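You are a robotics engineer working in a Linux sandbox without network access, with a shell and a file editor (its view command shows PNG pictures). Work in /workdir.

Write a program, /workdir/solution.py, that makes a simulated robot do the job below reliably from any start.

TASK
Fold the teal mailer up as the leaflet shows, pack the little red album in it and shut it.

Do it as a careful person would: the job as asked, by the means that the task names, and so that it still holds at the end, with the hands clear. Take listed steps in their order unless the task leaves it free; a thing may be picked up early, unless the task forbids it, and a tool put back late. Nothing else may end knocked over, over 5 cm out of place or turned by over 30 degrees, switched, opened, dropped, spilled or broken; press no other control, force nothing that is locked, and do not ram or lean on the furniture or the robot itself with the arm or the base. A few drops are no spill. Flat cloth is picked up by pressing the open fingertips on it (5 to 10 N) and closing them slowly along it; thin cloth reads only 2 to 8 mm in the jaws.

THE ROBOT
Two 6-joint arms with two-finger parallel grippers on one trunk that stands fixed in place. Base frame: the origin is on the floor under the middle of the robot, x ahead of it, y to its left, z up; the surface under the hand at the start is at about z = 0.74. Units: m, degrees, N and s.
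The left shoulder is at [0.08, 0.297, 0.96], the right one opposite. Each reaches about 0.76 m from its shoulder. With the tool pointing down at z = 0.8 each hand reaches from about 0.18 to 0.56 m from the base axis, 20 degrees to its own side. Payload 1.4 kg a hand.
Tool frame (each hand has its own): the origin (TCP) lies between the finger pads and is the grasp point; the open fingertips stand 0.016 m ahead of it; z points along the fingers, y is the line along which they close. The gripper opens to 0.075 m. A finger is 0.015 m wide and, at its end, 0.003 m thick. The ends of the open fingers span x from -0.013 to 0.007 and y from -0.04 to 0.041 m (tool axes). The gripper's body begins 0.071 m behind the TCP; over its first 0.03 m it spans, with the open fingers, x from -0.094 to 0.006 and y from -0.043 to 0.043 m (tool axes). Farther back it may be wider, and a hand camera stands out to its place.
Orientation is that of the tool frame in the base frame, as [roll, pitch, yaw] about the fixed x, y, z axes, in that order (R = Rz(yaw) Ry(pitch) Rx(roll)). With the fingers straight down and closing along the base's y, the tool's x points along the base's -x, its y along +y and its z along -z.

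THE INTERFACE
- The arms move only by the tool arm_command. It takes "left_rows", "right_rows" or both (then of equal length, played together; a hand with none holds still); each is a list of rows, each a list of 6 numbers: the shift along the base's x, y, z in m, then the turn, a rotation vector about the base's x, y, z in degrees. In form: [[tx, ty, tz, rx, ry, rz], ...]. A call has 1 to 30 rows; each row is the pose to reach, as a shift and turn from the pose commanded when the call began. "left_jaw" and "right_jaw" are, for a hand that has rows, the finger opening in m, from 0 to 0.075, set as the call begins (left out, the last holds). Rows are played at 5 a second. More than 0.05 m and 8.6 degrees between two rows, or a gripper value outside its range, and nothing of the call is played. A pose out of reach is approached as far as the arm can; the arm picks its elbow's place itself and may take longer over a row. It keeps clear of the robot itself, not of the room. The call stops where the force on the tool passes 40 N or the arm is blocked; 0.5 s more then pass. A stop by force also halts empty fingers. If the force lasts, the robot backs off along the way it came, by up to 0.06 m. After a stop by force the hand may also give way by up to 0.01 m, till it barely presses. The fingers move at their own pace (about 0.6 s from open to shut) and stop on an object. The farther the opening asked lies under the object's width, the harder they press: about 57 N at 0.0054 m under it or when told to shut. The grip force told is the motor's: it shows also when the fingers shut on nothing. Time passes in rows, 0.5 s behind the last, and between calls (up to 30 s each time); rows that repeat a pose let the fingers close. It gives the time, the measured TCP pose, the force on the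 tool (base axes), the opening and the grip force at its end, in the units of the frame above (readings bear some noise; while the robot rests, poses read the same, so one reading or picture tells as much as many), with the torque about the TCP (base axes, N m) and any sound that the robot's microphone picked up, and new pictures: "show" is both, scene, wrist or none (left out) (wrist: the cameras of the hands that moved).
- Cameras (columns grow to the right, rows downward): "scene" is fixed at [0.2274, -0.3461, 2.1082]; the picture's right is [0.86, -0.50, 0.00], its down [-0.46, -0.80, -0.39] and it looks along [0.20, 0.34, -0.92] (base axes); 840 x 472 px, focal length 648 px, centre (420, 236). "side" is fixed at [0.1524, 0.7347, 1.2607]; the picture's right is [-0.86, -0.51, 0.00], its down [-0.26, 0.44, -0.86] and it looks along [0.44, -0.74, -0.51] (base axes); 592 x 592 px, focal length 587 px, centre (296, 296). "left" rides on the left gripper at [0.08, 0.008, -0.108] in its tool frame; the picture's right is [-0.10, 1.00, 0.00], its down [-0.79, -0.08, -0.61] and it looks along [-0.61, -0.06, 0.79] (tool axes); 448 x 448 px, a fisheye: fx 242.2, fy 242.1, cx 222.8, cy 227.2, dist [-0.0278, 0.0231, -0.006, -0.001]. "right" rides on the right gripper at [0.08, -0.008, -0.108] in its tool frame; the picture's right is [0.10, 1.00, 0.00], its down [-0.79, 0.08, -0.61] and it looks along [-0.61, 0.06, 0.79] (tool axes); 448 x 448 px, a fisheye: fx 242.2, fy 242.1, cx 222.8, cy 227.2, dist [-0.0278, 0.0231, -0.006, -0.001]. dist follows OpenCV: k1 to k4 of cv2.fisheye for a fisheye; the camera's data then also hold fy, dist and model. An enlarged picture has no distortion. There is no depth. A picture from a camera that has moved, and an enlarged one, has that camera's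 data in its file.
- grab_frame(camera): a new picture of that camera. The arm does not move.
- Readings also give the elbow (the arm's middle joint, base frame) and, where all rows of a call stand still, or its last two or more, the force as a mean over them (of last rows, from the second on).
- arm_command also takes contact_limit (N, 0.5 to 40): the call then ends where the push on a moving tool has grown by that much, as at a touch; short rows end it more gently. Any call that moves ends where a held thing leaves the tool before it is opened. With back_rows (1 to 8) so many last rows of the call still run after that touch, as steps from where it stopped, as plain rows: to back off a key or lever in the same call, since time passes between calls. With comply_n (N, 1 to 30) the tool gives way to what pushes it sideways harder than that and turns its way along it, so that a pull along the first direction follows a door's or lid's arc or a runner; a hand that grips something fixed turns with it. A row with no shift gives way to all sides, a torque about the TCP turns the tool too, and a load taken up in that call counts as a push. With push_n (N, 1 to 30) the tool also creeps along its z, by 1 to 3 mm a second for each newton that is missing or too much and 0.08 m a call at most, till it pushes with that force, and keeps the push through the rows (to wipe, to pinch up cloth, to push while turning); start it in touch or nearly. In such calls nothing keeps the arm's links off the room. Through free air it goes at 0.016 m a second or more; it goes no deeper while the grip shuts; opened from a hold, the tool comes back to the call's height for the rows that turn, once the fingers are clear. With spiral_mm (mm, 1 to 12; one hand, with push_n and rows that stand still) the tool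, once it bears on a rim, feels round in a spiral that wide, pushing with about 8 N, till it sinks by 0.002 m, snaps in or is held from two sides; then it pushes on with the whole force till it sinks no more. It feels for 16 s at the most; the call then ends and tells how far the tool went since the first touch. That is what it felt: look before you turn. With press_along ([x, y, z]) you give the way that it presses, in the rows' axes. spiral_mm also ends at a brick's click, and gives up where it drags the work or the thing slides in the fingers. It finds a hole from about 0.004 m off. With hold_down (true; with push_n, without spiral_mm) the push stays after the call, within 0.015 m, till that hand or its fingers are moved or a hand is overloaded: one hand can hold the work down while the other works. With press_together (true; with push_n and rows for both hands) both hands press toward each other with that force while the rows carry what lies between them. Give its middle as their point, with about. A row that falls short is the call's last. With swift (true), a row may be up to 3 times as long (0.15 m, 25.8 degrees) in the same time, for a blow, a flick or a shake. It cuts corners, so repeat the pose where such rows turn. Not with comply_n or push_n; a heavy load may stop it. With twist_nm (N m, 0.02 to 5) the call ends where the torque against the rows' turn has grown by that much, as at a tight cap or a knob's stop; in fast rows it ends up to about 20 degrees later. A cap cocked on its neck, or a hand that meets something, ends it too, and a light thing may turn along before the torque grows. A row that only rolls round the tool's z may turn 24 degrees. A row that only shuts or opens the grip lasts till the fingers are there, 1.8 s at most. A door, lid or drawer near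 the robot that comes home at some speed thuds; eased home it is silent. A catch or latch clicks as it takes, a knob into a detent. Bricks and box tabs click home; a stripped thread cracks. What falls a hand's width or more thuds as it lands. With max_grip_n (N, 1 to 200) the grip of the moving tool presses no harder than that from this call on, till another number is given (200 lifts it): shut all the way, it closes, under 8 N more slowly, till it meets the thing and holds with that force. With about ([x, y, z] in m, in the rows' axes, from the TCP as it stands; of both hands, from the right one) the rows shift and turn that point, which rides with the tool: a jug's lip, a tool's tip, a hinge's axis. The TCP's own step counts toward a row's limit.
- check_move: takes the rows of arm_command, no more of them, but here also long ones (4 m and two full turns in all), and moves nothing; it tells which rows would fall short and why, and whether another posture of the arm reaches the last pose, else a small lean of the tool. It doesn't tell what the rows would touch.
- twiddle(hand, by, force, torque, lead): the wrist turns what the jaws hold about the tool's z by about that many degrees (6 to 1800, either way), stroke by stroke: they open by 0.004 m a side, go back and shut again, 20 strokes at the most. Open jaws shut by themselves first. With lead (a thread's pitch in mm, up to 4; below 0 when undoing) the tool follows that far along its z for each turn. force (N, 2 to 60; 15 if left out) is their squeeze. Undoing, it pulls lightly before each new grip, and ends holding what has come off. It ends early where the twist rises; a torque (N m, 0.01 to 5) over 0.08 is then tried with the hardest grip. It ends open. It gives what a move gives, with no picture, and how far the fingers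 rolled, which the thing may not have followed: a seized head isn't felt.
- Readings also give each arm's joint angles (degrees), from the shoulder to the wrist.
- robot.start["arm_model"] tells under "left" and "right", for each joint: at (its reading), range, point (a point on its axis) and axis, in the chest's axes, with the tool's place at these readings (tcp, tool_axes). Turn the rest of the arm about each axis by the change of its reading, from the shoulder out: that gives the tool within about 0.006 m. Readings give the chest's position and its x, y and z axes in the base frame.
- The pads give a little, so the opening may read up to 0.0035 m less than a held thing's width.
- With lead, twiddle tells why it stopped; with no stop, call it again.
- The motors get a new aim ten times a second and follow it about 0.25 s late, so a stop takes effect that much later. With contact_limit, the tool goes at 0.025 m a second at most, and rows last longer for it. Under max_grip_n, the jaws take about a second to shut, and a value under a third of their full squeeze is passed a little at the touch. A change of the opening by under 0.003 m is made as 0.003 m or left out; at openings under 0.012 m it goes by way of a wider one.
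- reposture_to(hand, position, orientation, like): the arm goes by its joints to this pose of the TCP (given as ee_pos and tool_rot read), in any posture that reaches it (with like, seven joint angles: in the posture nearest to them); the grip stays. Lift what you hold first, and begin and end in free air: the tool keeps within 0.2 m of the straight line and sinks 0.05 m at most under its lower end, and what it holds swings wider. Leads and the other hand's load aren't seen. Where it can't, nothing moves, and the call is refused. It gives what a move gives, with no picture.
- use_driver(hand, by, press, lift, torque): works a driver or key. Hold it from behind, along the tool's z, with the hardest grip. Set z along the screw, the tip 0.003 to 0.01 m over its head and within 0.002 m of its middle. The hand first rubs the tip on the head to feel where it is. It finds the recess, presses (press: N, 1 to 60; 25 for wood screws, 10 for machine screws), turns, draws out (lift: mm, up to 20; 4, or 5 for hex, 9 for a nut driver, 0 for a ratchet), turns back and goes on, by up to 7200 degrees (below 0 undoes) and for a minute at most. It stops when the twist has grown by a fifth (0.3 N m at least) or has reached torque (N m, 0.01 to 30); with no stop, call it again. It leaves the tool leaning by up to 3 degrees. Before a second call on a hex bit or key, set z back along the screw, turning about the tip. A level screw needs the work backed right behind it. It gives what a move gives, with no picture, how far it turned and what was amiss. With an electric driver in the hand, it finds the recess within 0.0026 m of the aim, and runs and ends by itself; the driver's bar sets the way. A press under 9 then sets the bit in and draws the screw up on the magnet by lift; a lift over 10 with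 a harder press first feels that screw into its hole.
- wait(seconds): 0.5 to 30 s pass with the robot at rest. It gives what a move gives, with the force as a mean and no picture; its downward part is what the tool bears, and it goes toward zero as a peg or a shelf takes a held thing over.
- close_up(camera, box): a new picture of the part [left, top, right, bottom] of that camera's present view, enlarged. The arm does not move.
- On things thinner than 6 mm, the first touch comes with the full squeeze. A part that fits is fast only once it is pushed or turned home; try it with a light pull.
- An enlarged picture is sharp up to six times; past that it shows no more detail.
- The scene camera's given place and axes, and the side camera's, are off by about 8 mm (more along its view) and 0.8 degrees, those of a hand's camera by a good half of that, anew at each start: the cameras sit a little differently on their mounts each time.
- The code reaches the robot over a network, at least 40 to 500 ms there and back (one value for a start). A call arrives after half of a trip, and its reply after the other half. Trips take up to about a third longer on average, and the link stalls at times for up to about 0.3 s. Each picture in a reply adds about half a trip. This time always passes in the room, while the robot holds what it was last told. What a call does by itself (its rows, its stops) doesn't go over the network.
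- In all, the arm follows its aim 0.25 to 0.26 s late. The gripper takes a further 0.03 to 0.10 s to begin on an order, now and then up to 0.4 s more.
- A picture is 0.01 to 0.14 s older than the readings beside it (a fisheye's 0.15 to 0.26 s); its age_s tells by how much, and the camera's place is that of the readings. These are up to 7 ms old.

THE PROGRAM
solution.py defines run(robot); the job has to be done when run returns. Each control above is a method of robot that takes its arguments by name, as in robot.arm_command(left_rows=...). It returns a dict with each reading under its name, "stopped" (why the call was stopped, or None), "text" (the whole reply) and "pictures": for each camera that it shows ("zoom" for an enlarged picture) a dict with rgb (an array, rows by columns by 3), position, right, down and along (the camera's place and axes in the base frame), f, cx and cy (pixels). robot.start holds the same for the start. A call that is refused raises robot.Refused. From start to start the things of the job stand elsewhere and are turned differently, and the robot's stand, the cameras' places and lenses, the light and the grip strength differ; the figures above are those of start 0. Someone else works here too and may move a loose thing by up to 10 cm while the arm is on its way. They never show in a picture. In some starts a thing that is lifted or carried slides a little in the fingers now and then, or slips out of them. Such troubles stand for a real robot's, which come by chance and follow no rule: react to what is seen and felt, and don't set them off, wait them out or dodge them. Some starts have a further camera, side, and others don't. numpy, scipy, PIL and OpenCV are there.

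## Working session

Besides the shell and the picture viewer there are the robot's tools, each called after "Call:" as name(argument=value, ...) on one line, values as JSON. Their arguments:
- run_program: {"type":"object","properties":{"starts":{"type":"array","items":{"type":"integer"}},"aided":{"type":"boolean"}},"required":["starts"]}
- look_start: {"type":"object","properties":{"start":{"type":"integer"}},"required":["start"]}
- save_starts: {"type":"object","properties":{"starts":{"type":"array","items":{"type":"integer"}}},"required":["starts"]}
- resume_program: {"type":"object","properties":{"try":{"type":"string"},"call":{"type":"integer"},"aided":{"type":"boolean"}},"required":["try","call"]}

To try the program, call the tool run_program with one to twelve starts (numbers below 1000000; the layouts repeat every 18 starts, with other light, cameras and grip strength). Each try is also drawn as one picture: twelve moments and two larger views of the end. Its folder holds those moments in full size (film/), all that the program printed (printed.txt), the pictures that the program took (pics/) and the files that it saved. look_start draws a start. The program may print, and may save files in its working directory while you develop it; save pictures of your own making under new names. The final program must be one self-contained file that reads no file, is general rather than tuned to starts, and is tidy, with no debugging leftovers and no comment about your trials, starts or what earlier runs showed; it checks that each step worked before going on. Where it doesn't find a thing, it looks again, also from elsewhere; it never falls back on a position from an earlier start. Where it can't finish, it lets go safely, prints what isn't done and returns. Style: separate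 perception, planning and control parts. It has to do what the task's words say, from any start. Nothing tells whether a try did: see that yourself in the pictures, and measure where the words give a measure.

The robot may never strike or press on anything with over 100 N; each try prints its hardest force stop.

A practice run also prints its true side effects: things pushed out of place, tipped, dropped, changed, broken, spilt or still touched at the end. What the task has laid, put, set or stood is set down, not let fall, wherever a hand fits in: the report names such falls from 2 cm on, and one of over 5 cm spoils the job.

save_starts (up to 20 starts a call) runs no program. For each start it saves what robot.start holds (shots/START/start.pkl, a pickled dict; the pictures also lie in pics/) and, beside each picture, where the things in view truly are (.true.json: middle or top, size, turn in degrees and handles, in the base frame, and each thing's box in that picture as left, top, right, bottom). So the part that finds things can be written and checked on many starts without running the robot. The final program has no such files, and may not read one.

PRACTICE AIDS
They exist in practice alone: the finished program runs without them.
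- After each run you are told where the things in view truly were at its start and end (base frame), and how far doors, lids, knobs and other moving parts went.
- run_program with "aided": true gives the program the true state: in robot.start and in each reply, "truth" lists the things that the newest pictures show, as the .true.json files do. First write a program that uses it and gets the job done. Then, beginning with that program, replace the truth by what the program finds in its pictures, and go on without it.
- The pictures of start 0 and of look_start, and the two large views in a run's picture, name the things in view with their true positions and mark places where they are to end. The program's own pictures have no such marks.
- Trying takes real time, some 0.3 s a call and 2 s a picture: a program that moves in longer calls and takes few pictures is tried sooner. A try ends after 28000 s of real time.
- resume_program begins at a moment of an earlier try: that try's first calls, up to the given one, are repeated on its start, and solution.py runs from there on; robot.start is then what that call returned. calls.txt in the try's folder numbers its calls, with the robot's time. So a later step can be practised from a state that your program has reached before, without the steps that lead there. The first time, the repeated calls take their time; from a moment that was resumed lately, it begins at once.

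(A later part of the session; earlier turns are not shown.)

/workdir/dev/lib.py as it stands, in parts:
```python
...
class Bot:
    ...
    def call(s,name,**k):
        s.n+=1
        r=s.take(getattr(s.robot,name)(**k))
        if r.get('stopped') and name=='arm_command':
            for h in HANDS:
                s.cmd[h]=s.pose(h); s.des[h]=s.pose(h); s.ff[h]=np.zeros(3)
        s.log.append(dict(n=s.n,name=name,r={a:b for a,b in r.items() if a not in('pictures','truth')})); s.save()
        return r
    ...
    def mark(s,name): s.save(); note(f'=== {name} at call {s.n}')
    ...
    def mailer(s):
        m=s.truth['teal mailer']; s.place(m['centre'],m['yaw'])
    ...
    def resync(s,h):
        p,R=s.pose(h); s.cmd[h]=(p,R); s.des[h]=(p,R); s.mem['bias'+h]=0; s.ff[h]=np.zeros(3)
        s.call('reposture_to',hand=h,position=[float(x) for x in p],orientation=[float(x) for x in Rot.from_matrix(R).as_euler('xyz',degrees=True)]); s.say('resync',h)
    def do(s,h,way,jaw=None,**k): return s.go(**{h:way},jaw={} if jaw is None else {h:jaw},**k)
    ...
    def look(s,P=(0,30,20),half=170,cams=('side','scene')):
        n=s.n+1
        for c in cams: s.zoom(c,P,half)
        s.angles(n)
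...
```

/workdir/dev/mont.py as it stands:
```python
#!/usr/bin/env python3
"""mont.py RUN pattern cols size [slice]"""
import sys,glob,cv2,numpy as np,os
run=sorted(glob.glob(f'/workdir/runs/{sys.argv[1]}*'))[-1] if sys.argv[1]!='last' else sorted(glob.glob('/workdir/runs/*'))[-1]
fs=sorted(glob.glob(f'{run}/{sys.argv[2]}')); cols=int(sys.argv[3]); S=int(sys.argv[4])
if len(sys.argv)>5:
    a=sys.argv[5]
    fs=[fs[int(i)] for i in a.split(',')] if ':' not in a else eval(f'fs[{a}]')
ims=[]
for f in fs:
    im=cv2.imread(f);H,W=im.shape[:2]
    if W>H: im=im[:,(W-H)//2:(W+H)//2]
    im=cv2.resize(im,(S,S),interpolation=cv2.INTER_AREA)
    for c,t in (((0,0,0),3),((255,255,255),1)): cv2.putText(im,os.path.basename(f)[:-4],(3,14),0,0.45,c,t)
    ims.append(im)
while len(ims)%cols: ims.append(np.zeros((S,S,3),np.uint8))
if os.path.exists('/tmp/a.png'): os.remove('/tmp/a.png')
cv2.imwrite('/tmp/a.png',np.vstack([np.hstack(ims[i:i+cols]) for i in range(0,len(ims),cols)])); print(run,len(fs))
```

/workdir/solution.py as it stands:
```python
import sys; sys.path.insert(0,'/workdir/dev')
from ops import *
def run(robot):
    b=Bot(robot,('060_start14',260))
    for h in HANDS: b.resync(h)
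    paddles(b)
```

```bash
cd /workdir; sed -n 1,420p dev/ops.py
```

```text
from lib import *
DRY=lambda b:type(b.robot).__name__=='Fake'
WORK=(np.array([0.38,0.07]),-80.)
def drag(b):
    spots={'left':(-125,-20),'right':(115,-40)}
    R={h:b.M@mtool(h,25,160,-60) for h in HANDS}
    def pose(h,z,c,yaw,F):
        p=np.array([*c,0.74])+Rz(yaw)@np.array([*spots[h],z])/1000
        out=np.degrees(np.arctan2(*(p-BASE[h])[1::-1])); R=tool(20,out,out+180)
        return p-R@TIP,R,np.array(F,float)
    c,yaw=b.c[:2].copy(),b.yaw
    b.go(**{h:pose(h,70,c,yaw,(0,0,0)) for h in HANDS},jaw=dict(left=0,right=0))
    b.go(**{h:[pose(h,3,c,yaw,(0,0,0)),pose(h,3,c,yaw,(0,0,-8))] for h in HANDS},step=0.012)
    for h in HANDS: b.say('press',h)
    n=int(max(np.linalg.norm(WORK[0]-c)/0.02,abs(WORK[1]-yaw)/8))+1
    way={}
    for h in HANDS:
        ps=[pose(h,3,c+(WORK[0]-c)*t,yaw+(WORK[1]-yaw)*t,(0,0,-8)) for t in np.linspace(0,1,n+1)]
        way[h]=[(p[0],p[1],p[2]+3.5*unit((p[0]-o[0])*[1,1,0])) for o,p in zip(ps,ps[1:])]
    b.place(*WORK); b.go(**way,step=0.01)
    for h in HANDS: b.say('dragged',h)
    b.go(**{h:[pose(h,3,*WORK,(0,0,-4)),pose(h,60,*WORK,(0,0,0))] for h in HANDS},step=0.012)
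    b.look(cams=('scene',)); b.mailer(); b.mark('drag')
def press(b,h,x,y,R,F=14,z=3):
    b.do(h,b.P(x,y,z+45,R),jaw=0.0); b.do(h,[b.P(x,y,z,R),b.P(x,y,z,R,F=(0,0,-F))],step=0.012); b.mem['hold'+h]=(x,y,z,R); b.say('hold',h)
def unpress(b,h,up=45):
    x,y,z,R=b.mem['hold'+h]; b.do(h,[b.P(x,y,z,R),b.P(x,y,z+up,R)],step=0.015)



def az(v): return np.degrees(np.arctan2(v[1],v[0]))
def park(b,h):
    p=np.array([0.30,-0.25 if h=='right' else 0.37,0.90]); a=az(p-BASE[h])
    b.do(h,(p,tool(0,0,a+180)),step=0.04,turn=8,hold=0)
cs=lambda a:(np.cos(np.radians(a)),np.sin(np.radians(a)))
def pad(W): return np.array([-0.002,W/2,0.016])
def flap_pose(b,lean,W):
    R=tool(lean,0,-90)
    return lambda d,z,f=0,n=0:b.P(-d,0,z,R,pad(W),(f,0,-n))
def slide(b,P,W,a,e,F):
    h='left'; b.mem['at'+h]=pad(W)
    b.do(h,P(a,30),jaw=W); b.do(h,[P(a,0),P(a,0,0,9)],step=0.01); b.say('stand',h,pad(W))
    z0=b.loc(h,pad(W))[2]
    b.do(h,P(e,z0,F,9),step=0.004)
    b.do(h,P(e,z0,F,1),ramp=12); b.say('ramp',h,pad(W))
    b.do(h,P(e,z0+4,F),ramp=10); b.say('ramp',h,pad(W))
    return z0
def flap_up(b):
    h='left'; W=0.04; P=flap_pose(b,12,W); F=6; look=lambda:b.look((-180,0,25),70,('side',))
    press(b,'right',-30,0,tool(40,190,280),F=13)
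    z0=slide(b,P,W,214,204,F); d=-b.loc(h,pad(W))[0]
    arc=lambda t:P(d+58*(cs(t)[0]-1),z0+60*cs(t)[1],F*cs(t)[0],F*cs(t)[1])
    b.do(h,[arc(t) for t in (15,30,45,55,65)],step=0.004,hold=6); b.say('arc',h,pad(W)); look()
    b.do(h,[P(d-33,z0+58),P(d-20,z0+66),P(230,60)],step=0.01); look(); b.mark('flap_up')
def flap_pinch(b):
    h='left'; W=0.04; P=flap_pose(b,52,W); look=lambda:b.look((-180,0,25),70,('side',)); b.mem.pop('at'+h)
    b.do(h,[P(222,25),P(208,8),P(178,8)],step=0.01,turn=8); b.say('scoop',h,pad(W))
    b.do(h,flap_pose(b,52,0.003)(173,18),jaw=0.0,ramp=3,hold=3); b.say('pinch',h); look(); b.mark('flap_pinch')
def wall_R(h,th,g): return rv([90-th,0,0])@mtool(h,g,180,0)
def wall_grip(b,h,th,x,g,F=(0,0,0),v=41,back=0):
    c,s=cs(th); R=wall_R(h,th,g)
    return b.P(x,-59-v*c,1.5+v*s,R,np.array([0,0,back/1000]),F)
def front(b):
    h='right'; unpress(b,h,30); RR=wall_R(h,50,35)
    b.do(h,[b.P(120,-60,110,tool(40,150,0)),b.P(35,-78,72,RR,TIP+[0,0,0.05])],jaw=0.07)
    b.do('left',b.P(-172,0,96,rv([-20,0,0])@tool(55,0,-90)),step=0.012); b.look((-30,-30,50),170); b.mark('lifted')
    b.do(h,b.P(35,-78,72,RR),step=0.012); b.do(h,b.P(35,-78,72,RR),jaw=0.0,hold=4); b.say('pinch',h); b.look((-30,-30,50),170)
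    b.do('left',b.P(-172,0,96,rv([-20,0,0])@tool(55,0,-90)),jaw=0.04)
    b.go(left=[b.P(-235,0,120,tool(50,0,-90))],right=[wall_grip(b,h,65,44,35)],step=0.012)
    b.do(h,[wall_grip(b,h,t,44,35,(0,0,-2)) for t in (80,105)]); b.say('fold',h); b.look((0,-40,30),150)
    b.do(h,[wall_grip(b,h,t,44,35) for t in (80,55)]); b.do(h,wall_grip(b,h,55,44,35),jaw=0.03,hold=3); b.look((0,-40,30),150); b.mark('front')
def back_grip(b,th,u,v,g,F=(0,0,0),back=0,pitch=0,lift=0):
    """left hand on the back wall's corner or ear; th is the crease angle, pitch that of the base about the front hinge"""
    c,s=cs(th); V=np.array([0,c,s]); X=np.array([1.,0,0]); cg,sg=cs(g); T=rv([pitch,0,0]); o=np.array([0,-59,1.5])
    p=T@(np.array([-u,59,1.5])+v*V-o)+o+[0,0,lift]
    return b.P(*p,T@frame(sg*X-cg*V,cg*X+sg*V),TIP+[0,0,back/1000],F)
def swing_grip(b,beta,th,x=44,g=35,v=41,F=(0,0,0)):
    """right hand on the front wall, the base raised by beta about the back hinge"""
    c,s=cs(th); T=rv([-beta,0,0]); o=np.array([0,59,1.5])
    return b.P(*(T@(np.array([x,-59-v*c,1.5+v*s])-o)+o),T@wall_R('right',th,g),np.zeros(3),F)
def swing(b):
    h='right'; V=35; G=lambda be,th,**k:swing_grip(b,be,th,v=V,**k)
    b.do('left',b.P(-172,0,96,rv([-20,0,0])@tool(55,0,-90)),jaw=0.04)
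    b.do('left',b.P(-235,0,120,tool(50,0,-90)),hold=0); b.place((0.36,0.04),-85)
    b.do(h,G(25,28),step=0.012); b.look((0,20,30),170,('scene',)); b.mark('tilted')
    RL=tool(30,-35,175)
    b.do('left',b.P(-150,70,130,RL),jaw=0.0,hold=0)
    press(b,'left',-75,88,RL,F=13)
    b.do(h,[G(50,28),G(70,25),G(78,22)],step=0.012,hold=6); b.say('swing',h); b.look((0,40,50),150)
    b.do(h,[G(60,25),G(42,28)],step=0.012); unpress(b,'left'); b.do('left',b.P(-170,70,130,RL),hold=0); b.look((0,40,50),170); b.mark('swung')
    b.do(h,[G(20,35),G(0,50)],step=0.012); b.look((0,40,50),170); b.mark('lowered')
def wing_grip(b,ph,g,side,u=103,v=122,F=(0,0,0),back=0):
    """left hand on the left lid wing, the lid in line with the back wall at elevation ph"""
    c,s=cs(ph); V=np.array([0,c,s]); X=np.array([1.,0,0]); cg,sg=cs(g)
    return b.P(*(np.array([-u,59,1.5])+v*V),frame(sg*X-cg*V,side*(cg*X+sg*V)),np.array([0,0,back/1000]),F)
def carry(b,c,yaw,poses,n=None):
    """waypoints that take the mailer to c,yaw while poses(t) changes the grips"""
    c0,y0=b.c[:2].copy(),b.yaw; n=n or int(max(abs(yaw-y0)/10,np.linalg.norm(np.array(c)-c0)/0.03))+1; way={}
    for t in np.linspace(0,1,n+1)[1:]:
        b.place(c0+(np.array(c)-c0)*t,y0+(yaw-y0)*t)
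        for h,w in poses(t).items(): way.setdefault(h,[]).append(w)
    return way
def back_over(b):
    V=35; G=lambda be,th,F=(0,0,0):swing_grip(b,be,th,v=V,F=F); Wg=lambda ph,**k:wing_grip(b,ph,55,-1,**k)
    look=lambda:b.look((0,30,70),190)
    b.go(**carry(b,(0.35,0.03),-55,lambda t:dict(right=G(0,76)))); look(); b.mark('turned')
    b.do('left',Wg(33,back=70),jaw=0.07,turn=8); b.do('left',Wg(33),step=0.012); b.do('left',Wg(33),jaw=0.0,hold=4); b.say('wing','left'); look(); b.mark('wing')
    def push(ph,along,normal): c,s=cs(ph); return np.array([0,-along*c-normal*s,-along*s+normal*c])
    b.go(**carry(b,(0.35,0.03),-80,lambda t:dict(left=Wg(33+57*t,F=push(33+57*t,3,t)),right=G(0,76)),6),step=0.015)
    b.go(**carry(b,(0.35,0.03),-80,lambda t:dict(left=Wg(90+23*t,F=push(90+23*t,3,1+1.5*t)),right=G(43*t,76-38*t,(0,4*t,0))),4),step=0.012,hold=4); b.say('over','left'); b.say('over','right'); look()
    b.call('wait',seconds=30); b.call('wait',seconds=30); look(); b.mark('back_over')
    b.go(**carry(b,(0.35,0.03),-80,lambda t:dict(left=Wg(113-15*t),right=G(43-43*t,38+42*t)),4),step=0.015)
    b.do('left',Wg(94),jaw=0.07,ramp=3); b.do('left',Wg(92,back=60)); look(); b.mark('walls')
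def ear(b,h,s,th,end=128,rho=38,v=25):
    """push an ear over; s=-1 front, +1 back"""
    k=SIDE[h]; c,sn=cs(th)
    def P(a,F=0,up=0,r=rho):
        t=np.clip(a,0,140)*0.3; R=mtool(h,50,180,0) if s<0 else mtool(h,50,180-t,270-t)
        u,n=r*cs(a)[0],r*cs(a)[1]; t=np.array([-k*cs(a)[1],-s*cs(a)[0],0])
        return b.P(k*(90+u),s*(59+v*c-n*sn),1.5+v*sn+n*c+up,R,F=F*t)
    b.do(h,[P(-25,0,45,85),P(-25,0,5,72),P(-30,0,0,47)],jaw=0.0,hold=0,turn=8)
    b.do(h,[P(a,max(0,a)/end*1.5) for a in np.linspace(0,end,8)],step=0.012,hold=2); b.call('wait',seconds=15); b.say('ear',h); b.look((k*90,0,30),110,('side',) if k<0 else ('scene',))
    b.do(h,[P(100),P(65),P(50,0,10,60)],step=0.015,hold=0)
def nudge(b,h):
    k=SIDE[h]; R=mtool(h,55,180,270); P=lambda x,y,z,F=0:b.P(k*x,y,z,R,F=(0,-F,0))
    b.do(h,[P(165,50,90),P(165,125,100),P(108,125,100)],hold=0); b.do(h,P(108,58,105,1),step=0.01); b.say('nudge',h); b.look((k*90,30,60),130,('scene',))
    b.do(h,[P(108,105,105),P(170,105,105),P(200,30,80)],hold=0)
def roll_R(h,lam,back=20): return rv([back,0,0])@mtool(h,lam,180,-90)
def turned(b,h,pt,vec,F=(0,0,0),base=None):
    p,R=base or b.des[h]; o=b.c+b.M@np.array(pt)/1000; T=rv(b.M@np.array(vec,float)); return o+T@(p-o),T@R,b.M@np.array(F,float)
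def ang(b,k): return b.truth[k]['now']
def sync(b): b.look((0,0,30),200,('scene',)); b.mailer()
def set_wall(b,h,th,F=4):
    b.do(h,turned(b,h,(0,-59,1.5),(ang(b,'front wall')-th,0,0),(0,0,-F))); sync(b)
def roll(b,h,Y=-12,front=True):
    k=SIDE[h]; o=OTHER[h]; look=lambda:b.look((k*100,0,45),100,('scene',))
    def P(d,z,lam,W=0,F=(0,0)):
        R=roll_R(h,lam); lead=-np.sign(k*R[0,1])
        return b.P(k*d,Y,z,R,np.array([-0.002,lead*W/2000,0.016]),(k*F[0],0,F[1]))
    flat=b.des[o]
    b.go(**{h:[P(228,45,50),P(228,10,50)],o:turned(b,o,(-k*93,0,0),(0,-k*9,0))},jaw={h:0.0},turn=8,hold=0)
    b.do(h,P(172,14,50),step=0.012,hold=0)
    b.go(**{h:[P(93+85*cs(a)[0],1.5+85*cs(a)[1],50) for a in (20,35)],o:(*flat,np.array([0,0,-4.]))},step=0.012); sync(b)
    if front: set_wall(b,o,88)
    b.do(h,[P(93+85*cs(a)[0],1.5+85*cs(a)[1],50) for a in (55,75,88)],step=0.012); look(); b.mailer()
    b.do(h,P(92,82,45,30),jaw=0.030,ramp=2); b.do(h,P(90,84,45,52),jaw=0.052,ramp=2); look(); b.mark('flap raised')
    b.do(h,[P(64,79,42,52,(-1,-1)),P(52,56,25,52,(-1,-2))],step=0.008); b.say('over',h); look()
    b.do(h,P(55,38,15,45,(0,-2)),jaw=0.045,step=0.008); b.say('down',h); look()
    b.do(h,P(55,16,0,42,(0,-1)),jaw=0.042,step=0.008); b.do(h,P(55,9,-3,42),hold=3); b.say('down',h); look(); b.mark('straddle')
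    click(b,h,Y)
def side_grip(b,h,d,Y,z,lam,F=0,back=20): return b.P(SIDE[h]*d,Y,z,roll_R(h,lam,back),F=(0,0,-F))
def click(b,h,Y):
    P=lambda *a:side_grip(b,h,a[0],Y,*a[1:]); look=lambda:b.look((SIDE[h]*100,0,45),100,('scene',))
    b.do(h,P(88,10,-3),jaw=0.0,ramp=3,hold=6); b.say('squeeze',h); look()
    b.do(h,P(89,10,-3,12),hold=0,jaw=0.0,max_grip_n=15); b.do(h,P(90,9,-13,14),hold=3,turn=4); b.say('lever',h)
    b.do(h,P(90,9,-13),hold=0); b.do(h,P(90,12,-8),jaw=0.035,hold=3,max_grip_n=200); look(); b.mark('clicked')
def seat(b,h,Y=-10):
    b.do(h,side_grip(b,h,90,Y,72,0),hold=0); b.do(h,side_grip(b,h,90,Y,72,0),jaw=0.0,hold=3)
    b.do(h,[side_grip(b,h,90,Y,57,0),side_grip(b,h,90,Y,57,0,13)],step=0.008); b.say('top',h)
    b.do(h,side_grip(b,h,90,Y,72,0)); sync(b); b.mark('seated')
def hold_side(b,h):
    G=lambda z,F=0:side_grip(b,h,90,-8,z,-2,F,back=42)
    b.do(h,G(72),jaw=0.04,hold=0); b.do(h,G(28),step=0.012); b.do(h,G(28),jaw=0.0,hold=4); b.do(h,G(28,8)); b.say('hold',h); sync(b)
def album(b):
    t=b.truth['little red album']; return np.array(t['centre'][:2]),t['yaw']
def slide_album(b,to):
    h='right'; c,_=album(b)
    def pose(c,z,F=(0,0,0)):
        d=c-BASE[h][:2]; a=az(d); R=tool(lean,a,a+180); return np.array([*c,0.74+z/1000])-R@TIP,R,np.array(F,float)
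    r=max(np.linalg.norm(x-BASE[h][:2]) for x in (c,np.array(to))); lean=np.interp(r,[0.46,0.70],[10,62])
    b.do(h,pose(c,70),jaw=0.0,turn=8); b.do(h,[pose(c,22),pose(c,22,(0,0,-6))],step=0.012); b.say('on album',h)
    b.do(h,pose(np.array(to),22,(*(2.5*unit(to-c)),-6)),step=0.012); b.do(h,[pose(np.array(to),22),pose(np.array(to),90)],step=0.015)
    b.call('grab_frame',camera='scene')
    if DRY(b): b.truth['little red album']['centre']=[*to,0.75]
    note('   album',album(b))
def pack(b):
    h='right'; c,yaw=album(b)
    R=max((tool(0,0,yaw+s) for s in (90,-90)),key=lambda R:margin(h,np.array([*c,0.76]),R))
    G=lambda z:(np.array([*c,0.74+z/1000])-R@TIP,R)
    b.do(h,G(70),jaw=0.075,turn=8); b.do(h,G(6),step=0.012); b.do(h,G(6),jaw=0.0,hold=6,max_grip_n=25); b.say('album',h)
    z=b.loc(h)[2]; Q=lambda z,F=0:b.P(0,-3,z,tool(0,0,0),F=(0,0,-F))
    b.do(h,[G(85),b.P(220,-10,85,tool(0,0,0)),Q(85)],turn=8); b.do(h,[Q(z+3),Q(z+3,4)],step=0.012); b.say('down',h)
    b.do(h,Q(z+3),jaw=0.064,hold=3); b.do(h,[Q(75),b.P(200,-20,110,tool(0,0,-20))],max_grip_n=200); sync(b); note('   album',(b.M.T@(b.truth['little red album']['centre']-b.c)*1000).round()); b.mark('packed')
def lid_axes(l): c,s=cs(l); return np.array([0,59,54.8]),np.array([0,-s,c]),np.array([0,-c,-s])
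def wing_pinch(b,h,w,l=0,U=28,V=80,g=42,back=0,F=(0,0,0)):
    k=SIDE[h]; o,v,n=lid_axes(l); X=np.array([k,0,0.]); u=X*cs(w)[0]+n*cs(w)[1]; cg,sg=cs(g)
    return b.P(*(o+82*X+V*v+U*u),frame(-cg*v-sg*u,cg*u-sg*v),np.array([0,0,back/1000]),F)
def twist(b,end=38):
    W=lambda *a,**k:{h:wing_pinch(b,h,*a,**k) for h in HANDS}; look=lambda:b.look((0,20,90),170)
    b.go(**W(0,back=70),jaw=dict(left=0.05,right=0.05),turn=8,hold=0); b.go(**W(0),step=0.015); b.settle(*HANDS); b.go(**W(0),jaw=dict(left=0,right=0),hold=4)
    for h in HANDS: b.say('wing',h)
    b.go(**carry(b,(0.45,0.0),-90,lambda t:W(0)),step=0.012); look(); b.mark('carried')
    b.go(**{h:[wing_pinch(b,h,w,l) for w,l in ((20,0),(40,3),(60,7),(80,11),(96,15))] for h in HANDS},turn=7); look()
    b.go(**{h:[wing_pinch(b,h,96,l) for l in (23,31,end)] for h in HANDS},turn=4); look()
    b.mark('swung'); b.go(**W(93,end),jaw=dict(left=0.036,right=0.036),hold=3); look(); b.go(**W(90,end,back=60),step=0.015); look(); b.mailer(); b.mark('wings in')
def rim(b,h,F=12):
    R=mtool(h,62,180,270); k=SIDE[h]
    b.do(h,[b.P(k*150,-40,120,R),b.P(k*89,-25,75,R)],jaw=0.0,turn=8,hold=0); b.do(h,[b.P(k*89,-25,58,R),b.P(k*89,-25,58,R,F=(0,0,-F))],step=0.01); b.say('rim',h)
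def tuck_push(b,t,l,s,F=0,x=0):
    o,v,n=lid_axes(l); d=v*cs(t)[0]+n*cs(t)[1]; m=-v*cs(t)[1]+n*cs(t)[0]
    return b.P(*(o+114.4*v+s*d-4*m+[x,0,0]),tool(np.interp(t+l,[50,170],[15,50]),120,-60),F=F*m)
def tuck_in(b,l0,l=56):
    h='right'; look=lambda:b.look((0,-20,70),130)
    p,R,_=tuck_push(b,-40,l0,40); b.do(h,[b.P(140,-30,210,b.M.T@R),(p,R)],turn=8,hold=0,jaw=0.0)
    b.do(h,[tuck_push(b,0,a,34,1) for a in np.linspace(l0,l,3)],step=0.008); look(); b.mailer()
    b.do(h,[tuck_push(b,t,l,34,1+t/60) for t in (15,30,45)],step=0.008); look()
    b.do(h,[tuck_push(b,t,l,33,1+t/60) for t in (60,80)],step=0.008); look()
    b.do(h,[tuck_push(b,t,l,31,3) for t in (100,118)],step=0.008); look(); b.mark('tuck folded')
    b.do(h,[tuck_push(b,115,a,28,3) for a in np.linspace(l,77,4)[1:]],step=0.008); b.say('tuck',h); look()
    b.do(h,b.P(0,-95,85,tool(45,120,-60))); look(); b.mark('tuck in')

def wedge(b,l,t,tb,W,s,X=45,lean=20,F=(0,0,0)):
    """right hand astride the tuck's crease; the front finger on the tuck at angle t, s from the crease"""
    o,v,n=lid_axes(l); d=v*cs(t)[0]+n*cs(t)[1]; m=-v*cs(t)[1]+n*cs(t)[0]
    return b.P(*(o+114.4*v+s*d-1.5*m+[X,0,0]),rv([l+tb/2-90,0,0])@tool(lean,180,0),pad(W),F)
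def on_lid(b,h,l,V,X,up=0,F=0,R=None):
    o,v,n=lid_axes(l); return b.P(*(o+V*v-(1.5+up)*n+[X,0,0]),mtool(h,40,180,270) if R is None else R,F=F*n)
def shut(b,l):
    h='right'; look=lambda:b.look((0,0,80),150); W=0.05
    b.do('left',(*b.des['left'],np.array([0,0,-4.])))
    b.do(h,wing_pinch(b,h,93,38),jaw=0.036,hold=3); b.do(h,wing_pinch(b,h,90,38,back=60),step=0.015); look(); b.mailer()
    if not DRY(b): l=ang(b,'lid')
    b.shape.update(l=l)
    p,R,_=wedge(b,l,-25,110,W,38); b.do(h,[(p+b.M@[0.08,-0.03,0.06],R),(p+[0,0,0.04],R),(p,R)],jaw=W,turn=8); b.settle(h); look()
    b.do(h,[wedge(b,l,t,110,W,s) for t,s in ((0,38),(25,38),(50,38))],step=0.008); b.say('wedge',h,pad(W)); look()
    b.do(h,[wedge(b,l,t,110,W,s) for t,s in ((75,37),(100,36))],step=0.008); b.say('wedge',h,pad(W)); look(); b.mark('tuck bent')
    W=0.031; b.do(h,wedge(b,l,118,118,W,29),jaw=W,ramp=3); look(); b.mark('wedge')
    b.do('left',wing_pinch(b,'left',93,38),jaw=0.036,hold=3); b.do('left',wing_pinch(b,'left',90,38,back=70),step=0.015); look(); b.mailer()
    b.do(h,[wedge(b,a,118,118,W,29) for a in np.linspace(l,60,4)[1:]],step=0.008); look()
    b.do(h,[wedge(b,a,118,118,W,29) for a in (68,75)],step=0.008); b.say('swung',h,pad(W)); look(); b.mark('tuck entered')
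def lid_clamp(b,h,l,V=68,X=62,U=1.5,g=55,W=0,back=0,up=1,F=(0,0,0)):
    """hand from the side across the lid's edge; with W the point given is the front finger's tip"""
    k=SIDE[h]; o,v,n=lid_axes(l); Xv=np.array([k,0,0.]); cg,sg=cs(g); R=frame(-cg*v-sg*Xv,up*(sg*v-cg*Xv))
    return b.P(*(o+X*Xv+V*v+U*n),R,np.array([-0.002,np.sign(R[:,1]@n)*W/2,0.016+back/1000]),F)
def wing_arc(b,h,w,s,W,l=0,**k): return lid_clamp(b,h,l,X=82+s*cs(w)[0]+1.5*cs(w)[1],U=s*cs(w)[1]-1.5*cs(w)[0],W=W,**k)
def jway(b,h,w,bulge=(0,0,0),n=10):
    q0=ik(h,*b.des[h]); q1=ik(h,*w[:2])
    return [(lambda p,R:(p+b.M@np.array(bulge)/1000*np.sin(np.pi*t),R))(*fk(h,q0+(q1-q0)*t)[:2]) for t in np.linspace(0,1,n+1)[1:]]
def tuck_pinch(b,t,l,s=32,X=50,g=38,back=0):
    o,v,n=lid_axes(l); d=v*cs(t)[0]+n*cs(t)[1]; Xv=np.array([1.,0,0]); cg,sg=cs(g)
    return b.P(*(o+114.4*v+s*d+X*Xv),frame(-cg*d-sg*Xv,Xv),np.array([0,0,back/1000]))
def twist1(b,l=4):
    ws=((20,0),(40,1),(60,2),(80,3),(94,l)); look=lambda:b.look((0,20,110),150)
    b.go(**carry(b,(0.43,0.02),-90,lambda t:{h:wing_pinch(b,h,*ws[round(t*5)-1]) for h in HANDS},5),turn=7,hold=15)
    b.go(**{h:[wing_pinch(b,h,w,l,F=(0,0,-2)) for w in (75,55)] for h in HANDS},turn=8,hold=0)
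    b.go(**{h:wing_pinch(b,h,55,l) for h in HANDS},jaw={h:0.036 for h in HANDS},hold=3)
    b.go(**{h:wing_pinch(b,h,55,l,back=60) for h in HANDS},step=0.015); look(); b.mailer(); b.mark('twisted')
def fold_tuck(b,l=4):
    h='right'; look=lambda:b.look((0,40,110),150)
    if not DRY(b): l=ang(b,'lid')
    b.shape.update(l=l,llw=53,rlw=53); G=lambda z,F=0:side_grip(b,'left',90,-25,z,-2,F,back=35)
    b.go(right=jway(b,h,tuck_pinch(b,0,l,back=45),(30,0,30)),left=jway(b,'left',G(75),(-20,-30,0)),jaw=dict(right=0.04,left=0.04),turn=8,hold=0)
    b.go(right=tuck_pinch(b,0,l),left=G(30),step=0.012); b.go(jaw=dict(left=0,right=0),hold=4); b.do('left',G(30,6)); b.say('tuck',h); b.say('wall','left')
    b.do(h,[tuck_pinch(b,t,a) for t,a in ((20,0),(40,-4),(60,-10),(80,-20),(100,-31),(115,-42))],turn=7,hold=15); b.say('tuck',h); look()
    b.do(h,[tuck_pinch(b,t,a) for t,a in ((95,-25),(75,-8),(65,5))],turn=7,hold=0); b.go(jaw=dict(right=0.04),hold=3); b.do(h,tuck_pinch(b,65,5,back=50),step=0.015); look()
    b.do('left',G(30),jaw=0.04,hold=3); b.do('left',G(75),step=0.015); look(); b.mailer(); b.mark('tuck folded')
def paddle(b,h,l,X,U=27,V=80,F=0,down=0,up=0):
    k=SIDE[h]; o,v,n=lid_axes(l); return b.P(*(o+V*v+U*n+[k*X,0,up]),mtool(h,58,180,270),F=(-k*F,0,-down))
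def paddles(b,l=0,end=62):
    look=lambda:b.look((0,30,100),150); both=lambda f:{h:f(h) for h in HANDS}
    b.shape.update(l=l,llw=53,rlw=53,tf=56)
    b.go(**both(lambda h:jway(b,h,paddle(b,h,l,135,24,up=10),(SIDE[h]*40,-15,20))+[paddle(b,h,l,125,24)]),jaw=both(lambda h:0),turn=8); b.settle(*HANDS); look()
    b.go(**both(lambda h:[paddle(b,h,l,100,24),paddle(b,h,l,88,27,F=2),paddle(b,h,l,78,28,F=3.3)]),step=0.008); [b.say('squeezed',h) for h in HANDS]; look(); b.mark('paddles')
    b.go(**both(lambda h:[paddle(b,h,a,78,28,F=3.3,down=2) for a in (8,16,24,32)]),step=0.008); look()
    b.go(**both(lambda h:[paddle(b,h,a,80,28,F=3,down=1.5) for a in np.linspace(32,end,4)[1:]]),step=0.008,hold=12); [b.say('swung',h) for h in HANDS]; look()
    b.go(**both(lambda h:[paddle(b,h,end-8,82,28,F=2),paddle(b,h,end-15,92,28),paddle(b,h,end-15,130,28,up=15)]),step=0.01); look(); b.mailer(); b.mark('wings in')
```

```bash
cd /workdir; for r in 053 054 055 056 057; do echo "## $r"; sed -E 's/ (l|r)(be|fe|iw|ow|wt)=[0-9]+//g;s/array//g' runs/${r}_start14/notes.txt | grep -v settle | cut -c1-150 | tail -22; done; cat dev/show.sh dev/dry.py; cat dev/kin.py
```

```text
## 053
[235] wing l [-92.6  68.6 134.9] e=[ 5.  9. 10.] F=[-1.  2. -0.] w=2.1 
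[235] wing r [ 99.1  58.4 124.6] e=[ 1. -1.  0.] F=[-0.  4.  0.] w=2.1 
       bw=90 fw=89 llw=6 l=2 rlw=-5 [-5.  8.  2.] -5 1
=== carried at call 238
       bw=91 fw=89 llw=98 l=14 rlw=93 [1. 2. 4.] -2 2
       bw=91 fw=89 llw=98 l=35 rlw=91 [ 1. -0.  5.] -4 3
=== swung at call 244
       bw=91 fw=89 llw=55 l=16 rlw=51 [ 2. -2.  1.] -3 0
       bw=91 fw=89 llw=55 l=16 rlw=51 [ 2. -2.  1.] -3 0
=== wings in at call 250
## 054
       bw=91 fw=89 llw=98 l=34 rlw=84 [0. 5. 8.] -3 5
       bw=91 fw=89 llw=98 l=33 rlw=83 [-0.  3. 10.] 1 6
[253] wedge r [ 43.5 -14.7 146. ] e=[-1.  9. 19.] F=[ 2. -3.  6.] w=40.3 
       bw=92 fw=89 llw=97 l=37 rlw=85 [-7. -6.  1.] 2 0
       bw=92 fw=89 llw=96 l=38 rlw=85 [-8. -5.  1.] 3 0
=== wedge at call 258
       bw=91 fw=90 llw=85 l=38 rlw=85 [-9. -0.  1.] 1 0
       bw=91 fw=90 llw=88 l=69 rlw=88 [-3. 11.  1.] -6 0
[266] swung r [ 39.4 -44.8  60. ] e=[-5.  2.  4.] F=[-1. -1.  3.] w=31.1 
       bw=91 fw=90 llw=89 l=85 rlw=89 [-2. 14.  1.] -5 0
=== tuck entered at call 268
## 055
       fw=89 llw=98 l=38 rlw=85 [-2. -4.  2.] -3 0
       bw=92 fw=89 llw=97 l=38 rlw=85 [0. 0. 2.] 1 0
[254] wedge r [ 45.3 -34.4 164.2] e=[ 1. 13. 17.] F=[-0.  3.  6.] w=49.9 
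       bw=92 fw=89 llw=98 l=38 rlw=85 tf=10 [-1. -1.  1.] 0 0
[257] wedge r [ 35.6 -15.5 141.9] e=[-8. 19. 24.] F=[ 1. -1.  7.] w=49.9 
       bw=92 fw=89 llw=98 l=40 rlw=86 tf=2 [-2. -0.  1.] 0 0
=== tuck bent at call 259
       bw=91 fw=90 llw=97 l=40 rlw=86 tf=2 [-2.  1.  1.] 1 0
=== wedge at call 262
       fw=90 llw=86 l=41 rlw=86 [-1.  5.  1.] -1 0
       bw=91 fw=90 llw=88 l=70 rlw=88 [2. 6. 1.] -3 0
[270] swung r [ 41.9 -48.   57.3] e=[-3. -1.  1.] F=[-0.  0.  2.] w=31.1 
       bw=91 fw=90 llw=89 l=86 rlw=89 [7. 6. 1.] -1 0
=== tuck entered at call 272
## 056
[ -8.1935  40.6829  64.6514  67.3533 -41.4756  79.0347] [  3.4774  60.8915  53.6755  70.3839 -54.8496 -83.9525]
       bw=90 fw=89 l=2 rlw=-5 [-5.  7.  2.] -5 0
## 057
[ -8.1935  40.6829  64.6514  67.3533 -41.4756  79.0347] [  7.469   45.4506  82.6786  56.8097 -54.8503 -83.967 ]
       bw=91 fw=89 l=3 [ 3. 10.  1.] -1 0
       bw=91 l=3 [0. 0. 1.] 0 0
[251] arc l [-69.5  61.2 124.3] e=[-3.  5.  1.] F=[-2. -2.  1.] w=45.1 
       bw=91 llw=4 l=2 rlw=7 [  8. -14.   2.] 9 0
[254] clamp l [-64.3  62.2 124.7] e=[-2.  5.  2.] F=[ 0. -1.  0.] w=0.0 
       bw=91 l=2 rlw=7 [  7. -14.   2.] 8 0
=== clamped at call 256
       bw=91 fw=89 llw=8 l=39 rlw=102 tf=-4 [ -6. -19.   5.] 8 2
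=== swung at call 259
       bw=92 fw=90 llw=8 l=35 rlw=84 [ -8. -23.   1.] 10 0
#!/bin/bash
cat $(ls -d /workdir/runs/* | tail -1)/notes.txt | cut -c1-220 | sed -E "${F:-s/^//}" | tail -${N:-70}; [ -n "$1" ] && /workdir/dev/mont.py last 'pics/*zoom.png' "$@"; true
#!/usr/bin/env python3
import sys,os,pickle,json,glob,numpy as np
os.makedirs('/tmp/dry',exist_ok=True); os.chdir('/tmp/dry')
if os.path.exists('notes.txt'): os.remove('notes.txt')
sys.path.insert(0,'/workdir'); sys.path.insert(0,'/workdir/dev')
import lib,box; from lib import *; from geom import *
st=sys.argv[1]
class Fake:
    class Refused(Exception): pass
    dry=True
    def __init__(s):
        s.start=pickle.load(open(f'/workdir/shots/{st}/start.pkl','rb'))
        s.start['truth']=[t for f in glob.glob(f'/workdir/shots/{st}/pics/*.true.json') for t in json.load(open(f))['things']]
    def rep(s):
        b=BOT[0]; r=dict(b.r,stopped=None,text='',truth=[dict(b.truth['teal mailer'],centre=list(b.c),yaw=b.yaw)])
        for h in HANDS: r[h+'_ee_pos']=list(b.des[h][0]); r[h+'_tool_rot']=list(Rot.from_matrix(b.des[h][1]).as_euler('xyz',degrees=True))
        return r
    def arm_command(s,**k):
        b=BOT[0]; r=s.rep(); prev={h:b.pose(h) for h in HANDS}; worst=[9,9,99,9]; near={}
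        for h in HANDS:
            if h+'_jaw' in k: r[h+'_grip_width']=k[h+'_jaw']
        n=len(k.get('left_rows') or k.get('right_rows'))
        for i in sorted(set(list(range(0,n,2))+[n-1])):
            P={}; shape=b.shape(b) if callable(b.shape) else b.shape
            for h in HANDS:
                p,R=prev[h]
                if h+'_rows' in k: p,R=b.plan[h][i][:2]
                P[h]=hand_points(h,p,R,r[h+'_grip_width']); worst[1]=min(worst[1],platform_gap(P[h][:-300])); worst[2]=min(worst[2],margin(h,p,R))
                L=(P[h]-p)@R; worst[3]=min(worst[3],P[h][L[:,2]<-0.015][:,2].min()-0.74)
                if i==n-1 or not b.mem.get('moving'):
                    T=cKDTree((P[h][L[:,2]<-0.025]-b.c)@b.M*1000)
                    for name,pts in box.cloud(shape).items():
                        d=T.query(pts,distance_upper_bound=7)[0].min()
                        if d<7: near[h[0]+':'+name]=round(min(d,near.get(h[0]+':'+name,9)))
            worst[0]=min(worst[0],gap(P['left'],P['right']))
        out=[f'{t} {v:.0f}' for t,v,lim in (('hands',worst[0]*1000,15),('platform',worst[1]*1000,15),('joint',worst[2],6),('table',worst[3]*1000,6)) if v<lim]
        if out or near: print(f'call {b.n}:',*out,near or '')
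        return r
    def __getattr__(s,n): return lambda **k:s.rep()
BOT=[]; init=Bot.__init__
def ini(s,*a,**k): BOT.append(s); init(s,*a,**k)
Bot.__init__=ini
import solution
try: solution.run(Fake()); print('dry ok',BOT[0].n,'calls')
except RuntimeError as e: print('FAIL',e)
import numpy as np
from scipy.spatial.transform import Rotation as Rot
def rpy(a): return Rot.from_euler('xyz',a,degrees=True).as_matrix()
def rv(v): return Rot.from_rotvec(v,degrees=True).as_matrix()
def logR(R): return Rot.from_matrix(R).as_rotvec(degrees=True)
def unit(v): v=np.asarray(v,float); return v/np.linalg.norm(v)
class Model:
    def __init__(s,m,chest=(0,0,0.96)):
        idx=[0,1,3,4,5,6]
        s.at=np.array(m['at'])[idx]; s.rng=np.array(m['range'])[idx]
        s.pt=np.array(m['point'])[idx]+chest; s.ax=np.array([unit(m['axis'][i]) for i in idx])
        s.tcp=np.array(m['tcp'])+chest
        U,_,V=np.linalg.svd(np.array(m['tool_axes']).T); s.R=U@V
    def fk(s,q,all=False):
        R=np.eye(3);t=np.zeros(3);pts=[];axs=[]
        for i in range(6):
            pts.append(R@s.pt[i]+t);axs.append(R@s.ax[i])
            Ri=rv(s.ax[i]*(q[i]-s.at[i]))
            t=t+R@(s.pt[i]-Ri@s.pt[i]);R=R@Ri
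        if all: return R@s.tcp+t,R@s.R,np.array(pts),np.array(axs)
        return R@s.tcp+t,R@s.R

BASE={'left':np.array([0.06,0.3,0.96]),'right':np.array([0.06,-0.3,0.96])}
LIM=np.array([[-140,140],[-88,118],[2,175],[-88,88],[-88,88],[-118,118.]])
def Rz(a): return rv([0,0,a])
def ik(hand,p,R):
    """azimuth, shoulder, elbow, wrist pitch, wrist yaw, roll; None if too far"""
    W=p-R@np.array([0.044,0,0.1662])-BASE[hand]
    psi=np.arctan2(W[1],W[0]); c,s=np.cos(psi),np.sin(psi)
    A=np.array([[c,s,0],[-s,c,0],[0,0,1]]); Rr=A@R; z=Rr[:,2]
    beta=np.arcsin(np.clip(z[1],-1,1)); phi=np.arctan2(z[0],z[2])%(2*np.pi)
    r=np.hypot(W[0],W[1])-0.02-0.0741*np.sin(phi); h=W[2]-0.0741*np.cos(phi)
    D=np.hypot(r,h); L1,L2=0.264,0.2522
    ce=(D*D-L1*L1-L2*L2)/(2*L1*L2)
    if ce>1: return None
    e=np.arccos(max(ce,-1)); q2=np.arctan2(r,h)-np.arctan2(L2*np.sin(e),L1+L2*np.cos(e))
    q4=e+np.radians(13.76); q5=phi-q2-q4
    x0=np.array([np.cos(phi),0,-np.sin(phi)]); y0=np.cross(z,x0)
    roll=np.arctan2(Rr[:,0]@y0,Rr[:,0]@x0)
    return np.degrees([psi,q2,q4,q5,beta,roll])
def margin(hand,p,R):
    q=ik(hand,p,R)
    if q is None: return -99.
    m=np.minimum(q-LIM[:,0],LIM[:,1]-q); m[2]=min(q[2]-30,LIM[2,1]-q[2])
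    return m.min()
def fk(hand,q):
    """returns tcp, R, joint points, joint axes"""
    psi,q2,q4,q5,b,ro=np.radians(q)
    c,s=np.cos(psi),np.sin(psi); A=np.array([[c,-s,0],[s,c,0],[0,0,1]])
    d=lambda a:np.array([np.sin(a),0,np.cos(a)])
    S=np.array([0.02,0,0]);E=S+0.264*d(q2);P=E+0.2522*d(q2+q4-np.radians(13.76));phi=q2+q4+q5
    W=P+0.0741*d(phi); Y=np.array([0,1.,0]); z=d(phi)*np.cos(b)+Y*np.sin(b)
    x0=np.array([np.cos(phi),0,-np.sin(phi)]); y0=np.cross(z,x0)
    x=x0*np.cos(ro)+y0*np.sin(ro); R=np.array([x,np.cross(z,x),z]).T
    p=W+R@np.array([0.044,0,0.1662])
    pts=np.array([[0,0,0],S,E,P,W,W])@A.T+BASE[hand]
    axs=np.array([[0,0,1],Y,Y,Y,-x0,z])@A.T
    return A@p+BASE[hand],A@R,pts,axs
def frame(z,xhint):
    z=unit(z); x=unit(np.asarray(xhint,float)-z*(z@np.asarray(xhint,float))); return np.array([x,np.cross(z,x),z]).T
```

```bash
cd /workdir; cat > solution.py <<'E'
import sys; sys.path.insert(0,'/workdir/dev')
from ops import *
def run(robot):
    b=Bot(robot,('055_start14',272)); look=lambda:b.look((0,0,70),150)
    b.resync('left'); b.call('wait',seconds=10)
    p,R=b.des['right']; b.do('right',(p+[0,0,0.10],R),step=0.01); look()
    b.call('wait',seconds=30); look(); b.mailer(); b.mark('lid free')
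E
cat dev/geom.py dev/plan.py dev/mont.py
```

```text
import numpy as np
from kin import *
from scipy.spatial import cKDTree
def hexa(A,B,d=0.006):
    """surface points of a frustum between two rectangles (x0,x1,y0,y1,z)"""
    A=np.array(A);B=np.array(B);out=[]
    n=max(2,int(abs(A[4]-B[4])/d)+2)
    for i,t in enumerate(np.linspace(0,1,n)):
        x0,x1,y0,y1,z=A+(B-A)*t
        xs=np.linspace(x0,x1,int(abs(x1-x0)/d)+2);ys=np.linspace(y0,y1,int(abs(y1-y0)/d)+2)
        G=np.array([(x,y,z) for a,x in enumerate(xs) for c,y in enumerate(ys) if i in(0,n-1) or a in(0,len(xs)-1) or c in(0,len(ys)-1)]);out.append(G)
    return np.vstack(out)
def tube(a,b,r,d=0.01):
    a=np.array(a,float);b=np.array(b,float);F=frame(b-a,[0.3,0.5,0.8]);n=max(6,int(6.28*r/d))
    ring=np.array([[np.cos(t),np.sin(t),0] for t in np.linspace(0,6.283,n,endpoint=False)])@F.T
    return np.vstack([a+(b-a)*t+ring*r for t in np.linspace(0,1,int(np.linalg.norm(b-a)/d)+2)]+[a+ring*r/2,b+ring*r/2])
FINGER=np.vstack([hexa((-.008,.005,0,.0025,.016),(-.035,.006,0,.011,-.02),.004),hexa((-.035,.006,0,.011,-.02),(-.06,.006,0,.026,-.048)),hexa((-.06,.006,0,.026,-.048),(-.094,.006,0,.026,-.058)),hexa((-.094,.006,0,.026,-.058),(-.094,.006,0,.026,-.075))])
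BODY=np.vstack([hexa((-.094,.006,-.043,.043,-.071),(-.094,.006,-.043,.043,-.095)),tube((-.044,0,-.09),(-.044,0,-.195),.03),hexa((.07,.098,-.02,.02,-.10),(.07,.098,-.02,.02,-.13)),tube((-.015,0,-.14),(.08,0,-.12),.007),hexa((-.095,-.07,-.012,.012,-.095),(-.095,-.07,-.012,.012,-.125))])
def hand_points(h,p,R,w,arm=True):
    f=FINGER+[0,w/2,0]; P=np.vstack([f,f*[1,-1,1],BODY])@R.T+p
    q=ik(h,p,R)
    if q is None or not arm: return P
    _,_,pts,axs=fk(h,q); W=pts[4];o=-axs[4]*-1
    return np.vstack([P,tube(W+o*0.02,W+o*0.085,.032),tube(pts[3]+o*0.04,W+o*0.04,.035),tube(pts[3]-axs[3]*.035,pts[3]+axs[3]*.035,.035),tube(pts[2],pts[3],.035,.015)])
def gap(A,B): return min(0.1,cKDTree(A).query(B,distance_upper_bound=0.1)[0].min())
def platform_gap(P):
    d=np.maximum(np.maximum([-0.1,-0.39,0.85]-P,P-[0.135,0.39,0.895]),0); return np.linalg.norm(d,axis=1).min()
import sys; sys.path.insert(0,"/workdir/dev")
import os; os.makedirs('/tmp/dry',exist_ok=True); os.chdir('/tmp/dry')
from ops import *
from geom import *
class B(Bot):
    def __init__(s,c=WORK[0],yaw=WORK[1]): s.place(c,yaw)
def pts(h,w,jaw=0): return hand_points(h,w[0],w[1],jaw)
def mg(h,w): return margin(h,w[0],w[1])
def card_gap(b,P,w,shape,skip=(),deep=-0.02):
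    L=(P-w[0])@w[1]; T=cKDTree((P[L[:,2]<deep]-b.c)@b.M*1000)
    d={k:T.query(v,distance_upper_bound=60)[0].min() for k,v in box.cloud(shape).items() if k not in skip}; k=min(d,key=d.get); return round(min(d[k],60)),k
def low(P,w): L=(P-w[0])@w[1]; return (P[L[:,2]<-0.015][:,2].min()-0.74)*1000
def score(b,h,w,shape,other=None,jaw=0,skip=(),deep=-0.01,detail=False):
    m=mg(h,w)
    if m<0: return (-99,) if detail else -99
    P=pts(h,w,jaw); cg=card_gap(b,P,w,shape,skip,deep); lo=low(P,w); pg=platform_gap(P[:-300])*1000
    og=gap(P,other)*1000-12 if other is not None else 99
    v=min(cg[0],lo,pg,og,m*2)
    return (round(v),cg,round(lo),round(pg),round(og),round(m)) if detail else v
def search(b,h,tipf,shape,other=None,leans=range(0,81,10),tows=range(-180,180,15),xds=range(-180,180,30),top=4,into=None,**k):
    out=[]
    for l in leans:
        for t in (tows if l else [0]):
            for x in xds:
                w=tipf(tool(l,t,x))
                if (into is None or tool(l,t,x)[:,2]@into>0.1) and mg(h,w)>2: out.append((score(b,h,w,shape,other,**k),l,t,x))
    out.sort(reverse=True)
    for o in out[:top]: print('   ',o[1:],score(b,h,tipf(tool(*o[1:])),shape,other,detail=True,**k))
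    return out
#!/usr/bin/env python3
"""mont.py RUN pattern cols size [slice]"""
import sys,glob,cv2,numpy as np,os
run=sorted(glob.glob(f'/workdir/runs/{sys.argv[1]}*'))[-1] if sys.argv[1]!='last' else sorted(glob.glob('/workdir/runs/*'))[-1]
fs=sorted(glob.glob(f'{run}/{sys.argv[2]}')); cols=int(sys.argv[3]); S=int(sys.argv[4])
if len(sys.argv)>5:
    a=sys.argv[5]
    fs=[fs[int(i)] for i in a.split(',')] if ':' not in a else eval(f'fs[{a}]')
ims=[]
for f in fs:
    im=cv2.imread(f);H,W=im.shape[:2]
    if W>H: im=im[:,(W-H)//2:(W+H)//2]
    im=cv2.resize(im,(S,S),interpolation=cv2.INTER_AREA)
    for c,t in (((0,0,0),3),((255,255,255),1)): cv2.putText(im,os.path.basename(f)[:-4],(3,14),0,0.45,c,t)
    ims.append(im)
while len(ims)%cols: ims.append(np.zeros((S,S,3),np.uint8))
if os.path.exists('/tmp/a.png'): os.remove('/tmp/a.png')
cv2.imwrite('/tmp/a.png',np.vstack([np.hstack(ims[i:i+cols]) for i in range(0,len(ims),cols)])); print(run,len(fs))
```

Call:
resume_program(try="055_start14", call=272, aided=true)

```text
start 14: the program ran to its end; ended at 671 s after 8 calls; force stops 0; side effects: none; picture: runs/062_start14/film.png
truly, at the start (base frame, m): teal mailer middle [0.43, 0.047, 0.741], turned -79.0 degrees; little red album middle [0.632, -0.148, 0.751], turned -163.0 degrees; teal mailer inside top [0.434, 0.048, 0.743], turned -79.0 degrees; teal mailer left front ear middle [0.326, 0.145, 0.741], turned to -0.0 degrees (shut 90.0, open 0.0); teal mailer front wall middle [0.347, 0.031, 0.741], turned to 0.0 degrees (shut 90.0, open 0.0); teal mailer left outer wall middle [0.408, 0.165, 0.741], turned to -0.0 degrees (shut 90.0, open 0.0); teal mailer left wall top middle [0.402, 0.194, 0.741], turned to 0.0 degrees (shut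 90.0, open 0.0); teal mailer left inner wall middle [0.397, 0.223, 0.741], turned to 0.0 degrees (shut 90.0, open 0.0); teal mailer right front ear middle [0.369, -0.083, 0.741], turned to -0.0 degrees (shut 90.0, open 0.0); teal mailer left back ear middle [0.491, 0.177, 0.741], turned to 0.0 degrees (shut 90.0, open 0.0); teal mailer back wall middle [0.515, 0.063, 0.741], turned to -0.0 degrees (shut 90.0, open 0.0); teal mailer right outer wall middle [0.453, -0.071, 0.741], turned to -0.0 degrees (shut 90.0, open 0.0); teal mailer right wall top middle [0.458, -0.1, 0.741], turned to 0.0 degrees (shut 90.0, open 0.0); teal mailer right back ear middle [0.535, -0.051, 0.741], turned to 0.0 degrees (shut 90.0, open 0.0); teal mailer right inner wall middle [0.464, -0.129, 0.741], turned to 0.0 degrees (shut 90.0, open 0.0); teal mailer left lid wing middle [0.579, 0.178, 0.741], turned to 0.0 degrees (shut 90.0, open 0.0)
truly, at the end (base frame, m): teal mailer middle [0.457, -0.005, 0.741], turned -95.0 degrees; little red album middle [0.445, 0.006, 0.754], turned 1.0 degrees; teal mailer inside top [0.461, -0.005, 0.743], turned -95.0 degrees; teal mailer tuck flap middle [0.383, 0.002, 0.836], turned to -1.0 degrees (shut 90.0, open 0.0); teal mailer left lid wing middle [0.459, 0.078, 0.794], turned to 88.2 degrees (shut 90.0, open 0.0); teal mailer left wall top middle [0.464, 0.085, 0.794], turned to 90.8 degrees (shut 90.0, open 0.0); teal mailer left front ear middle [0.431, 0.088, 0.767], turned to 89.5 degrees (shut 90.0, open 0.0); teal mailer lid middle [0.459, -0.005, 0.812], turned to 71.3 degrees (shut 90.0, open 0.0); teal mailer front wall middle [0.398, 0.0, 0.768], turned to 89.5 degrees (shut 90.0, open 0.0); teal mailer left inner wall middle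 [0.464, 0.082, 0.768], turned to 88.4 degrees (shut 90.0, open 0.0); teal mailer left outer wall middle [0.464, 0.089, 0.768], turned to 89.5 degrees (shut 90.0, open 0.0); teal mailer right lid wing middle [0.445, -0.087, 0.794], turned to 88.2 degrees (shut 90.0, open 0.0); teal mailer right wall top middle [0.449, -0.094, 0.795], turned to 86.0 degrees (shut 90.0, open 0.0); teal mailer right inner wall middle [0.45, -0.091, 0.769], turned to 93.2 degrees (shut 90.0, open 0.0); teal mailer right outer wall middle [0.449, -0.098, 0.768], turned to 89.5 degrees (shut 90.0, open 0.0); teal mailer back wall middle [0.515, -0.009, 0.768], turned to 91.4 degrees (shut 90.0, open 0.0)
truly, parts that move: teal mailer left front ear turns from 90 (shut) to 0 (open) degrees: -0 at the start, -0 to 89.5 on the way, 89.5 at the end; teal mailer front wall turns from 90 (shut) to 0 (open) degrees: 0 at the start, 0 to 89.5 on the way, 89.5 at the end; teal mailer left outer wall turns from 90 (shut) to 0 (open) degrees: -0 at the start, -0 to 89.5 on the way, 89.5 at the end; teal mailer left wall top turns from 90 (shut) to 0 (open) degrees: 0 at the start, 0 to 90.9 on the way, 90.8 at the end; teal mailer left inner wall turns from 90 (shut) to 0 (open) degrees: 0 at the start, 0 to 88.4 on the way, 88.4 at the end; teal mailer right front ear turns from 90 (shut) to 0 (open) degrees: -0 at the start, -0 to 89.5 on the way, 89.5 at the end; teal mailer left back ear turns from 90 (shut) to 0 (open) degrees: 0 at the start, 0 to 0 on the way, 0 at the end; teal mailer back wall turns from 90 (shut) to 0 (open) degrees: -0 at the start, -0 to 91.5 on the way, 91.4 at the end
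```

```bash
cd /workdir; F='s/ (l|r)(be|fe|iw|ow|wt)=[0-9]+//g;s/array//g' dev/show.sh 4 300
```

```text
[273] resync l [-83.4 -66.7 131.6] e=[-0.  0.  0.] F=[ 0. -0. -0.] w=36.1 
       fw=90 llw=88 l=71 rlw=88 [8. 7. 1.] -1 0
       fw=90 llw=88 l=71 rlw=88 [8. 7. 1.] -1 0
=== lid free at call 280
/workdir/runs/062_start14 5
```

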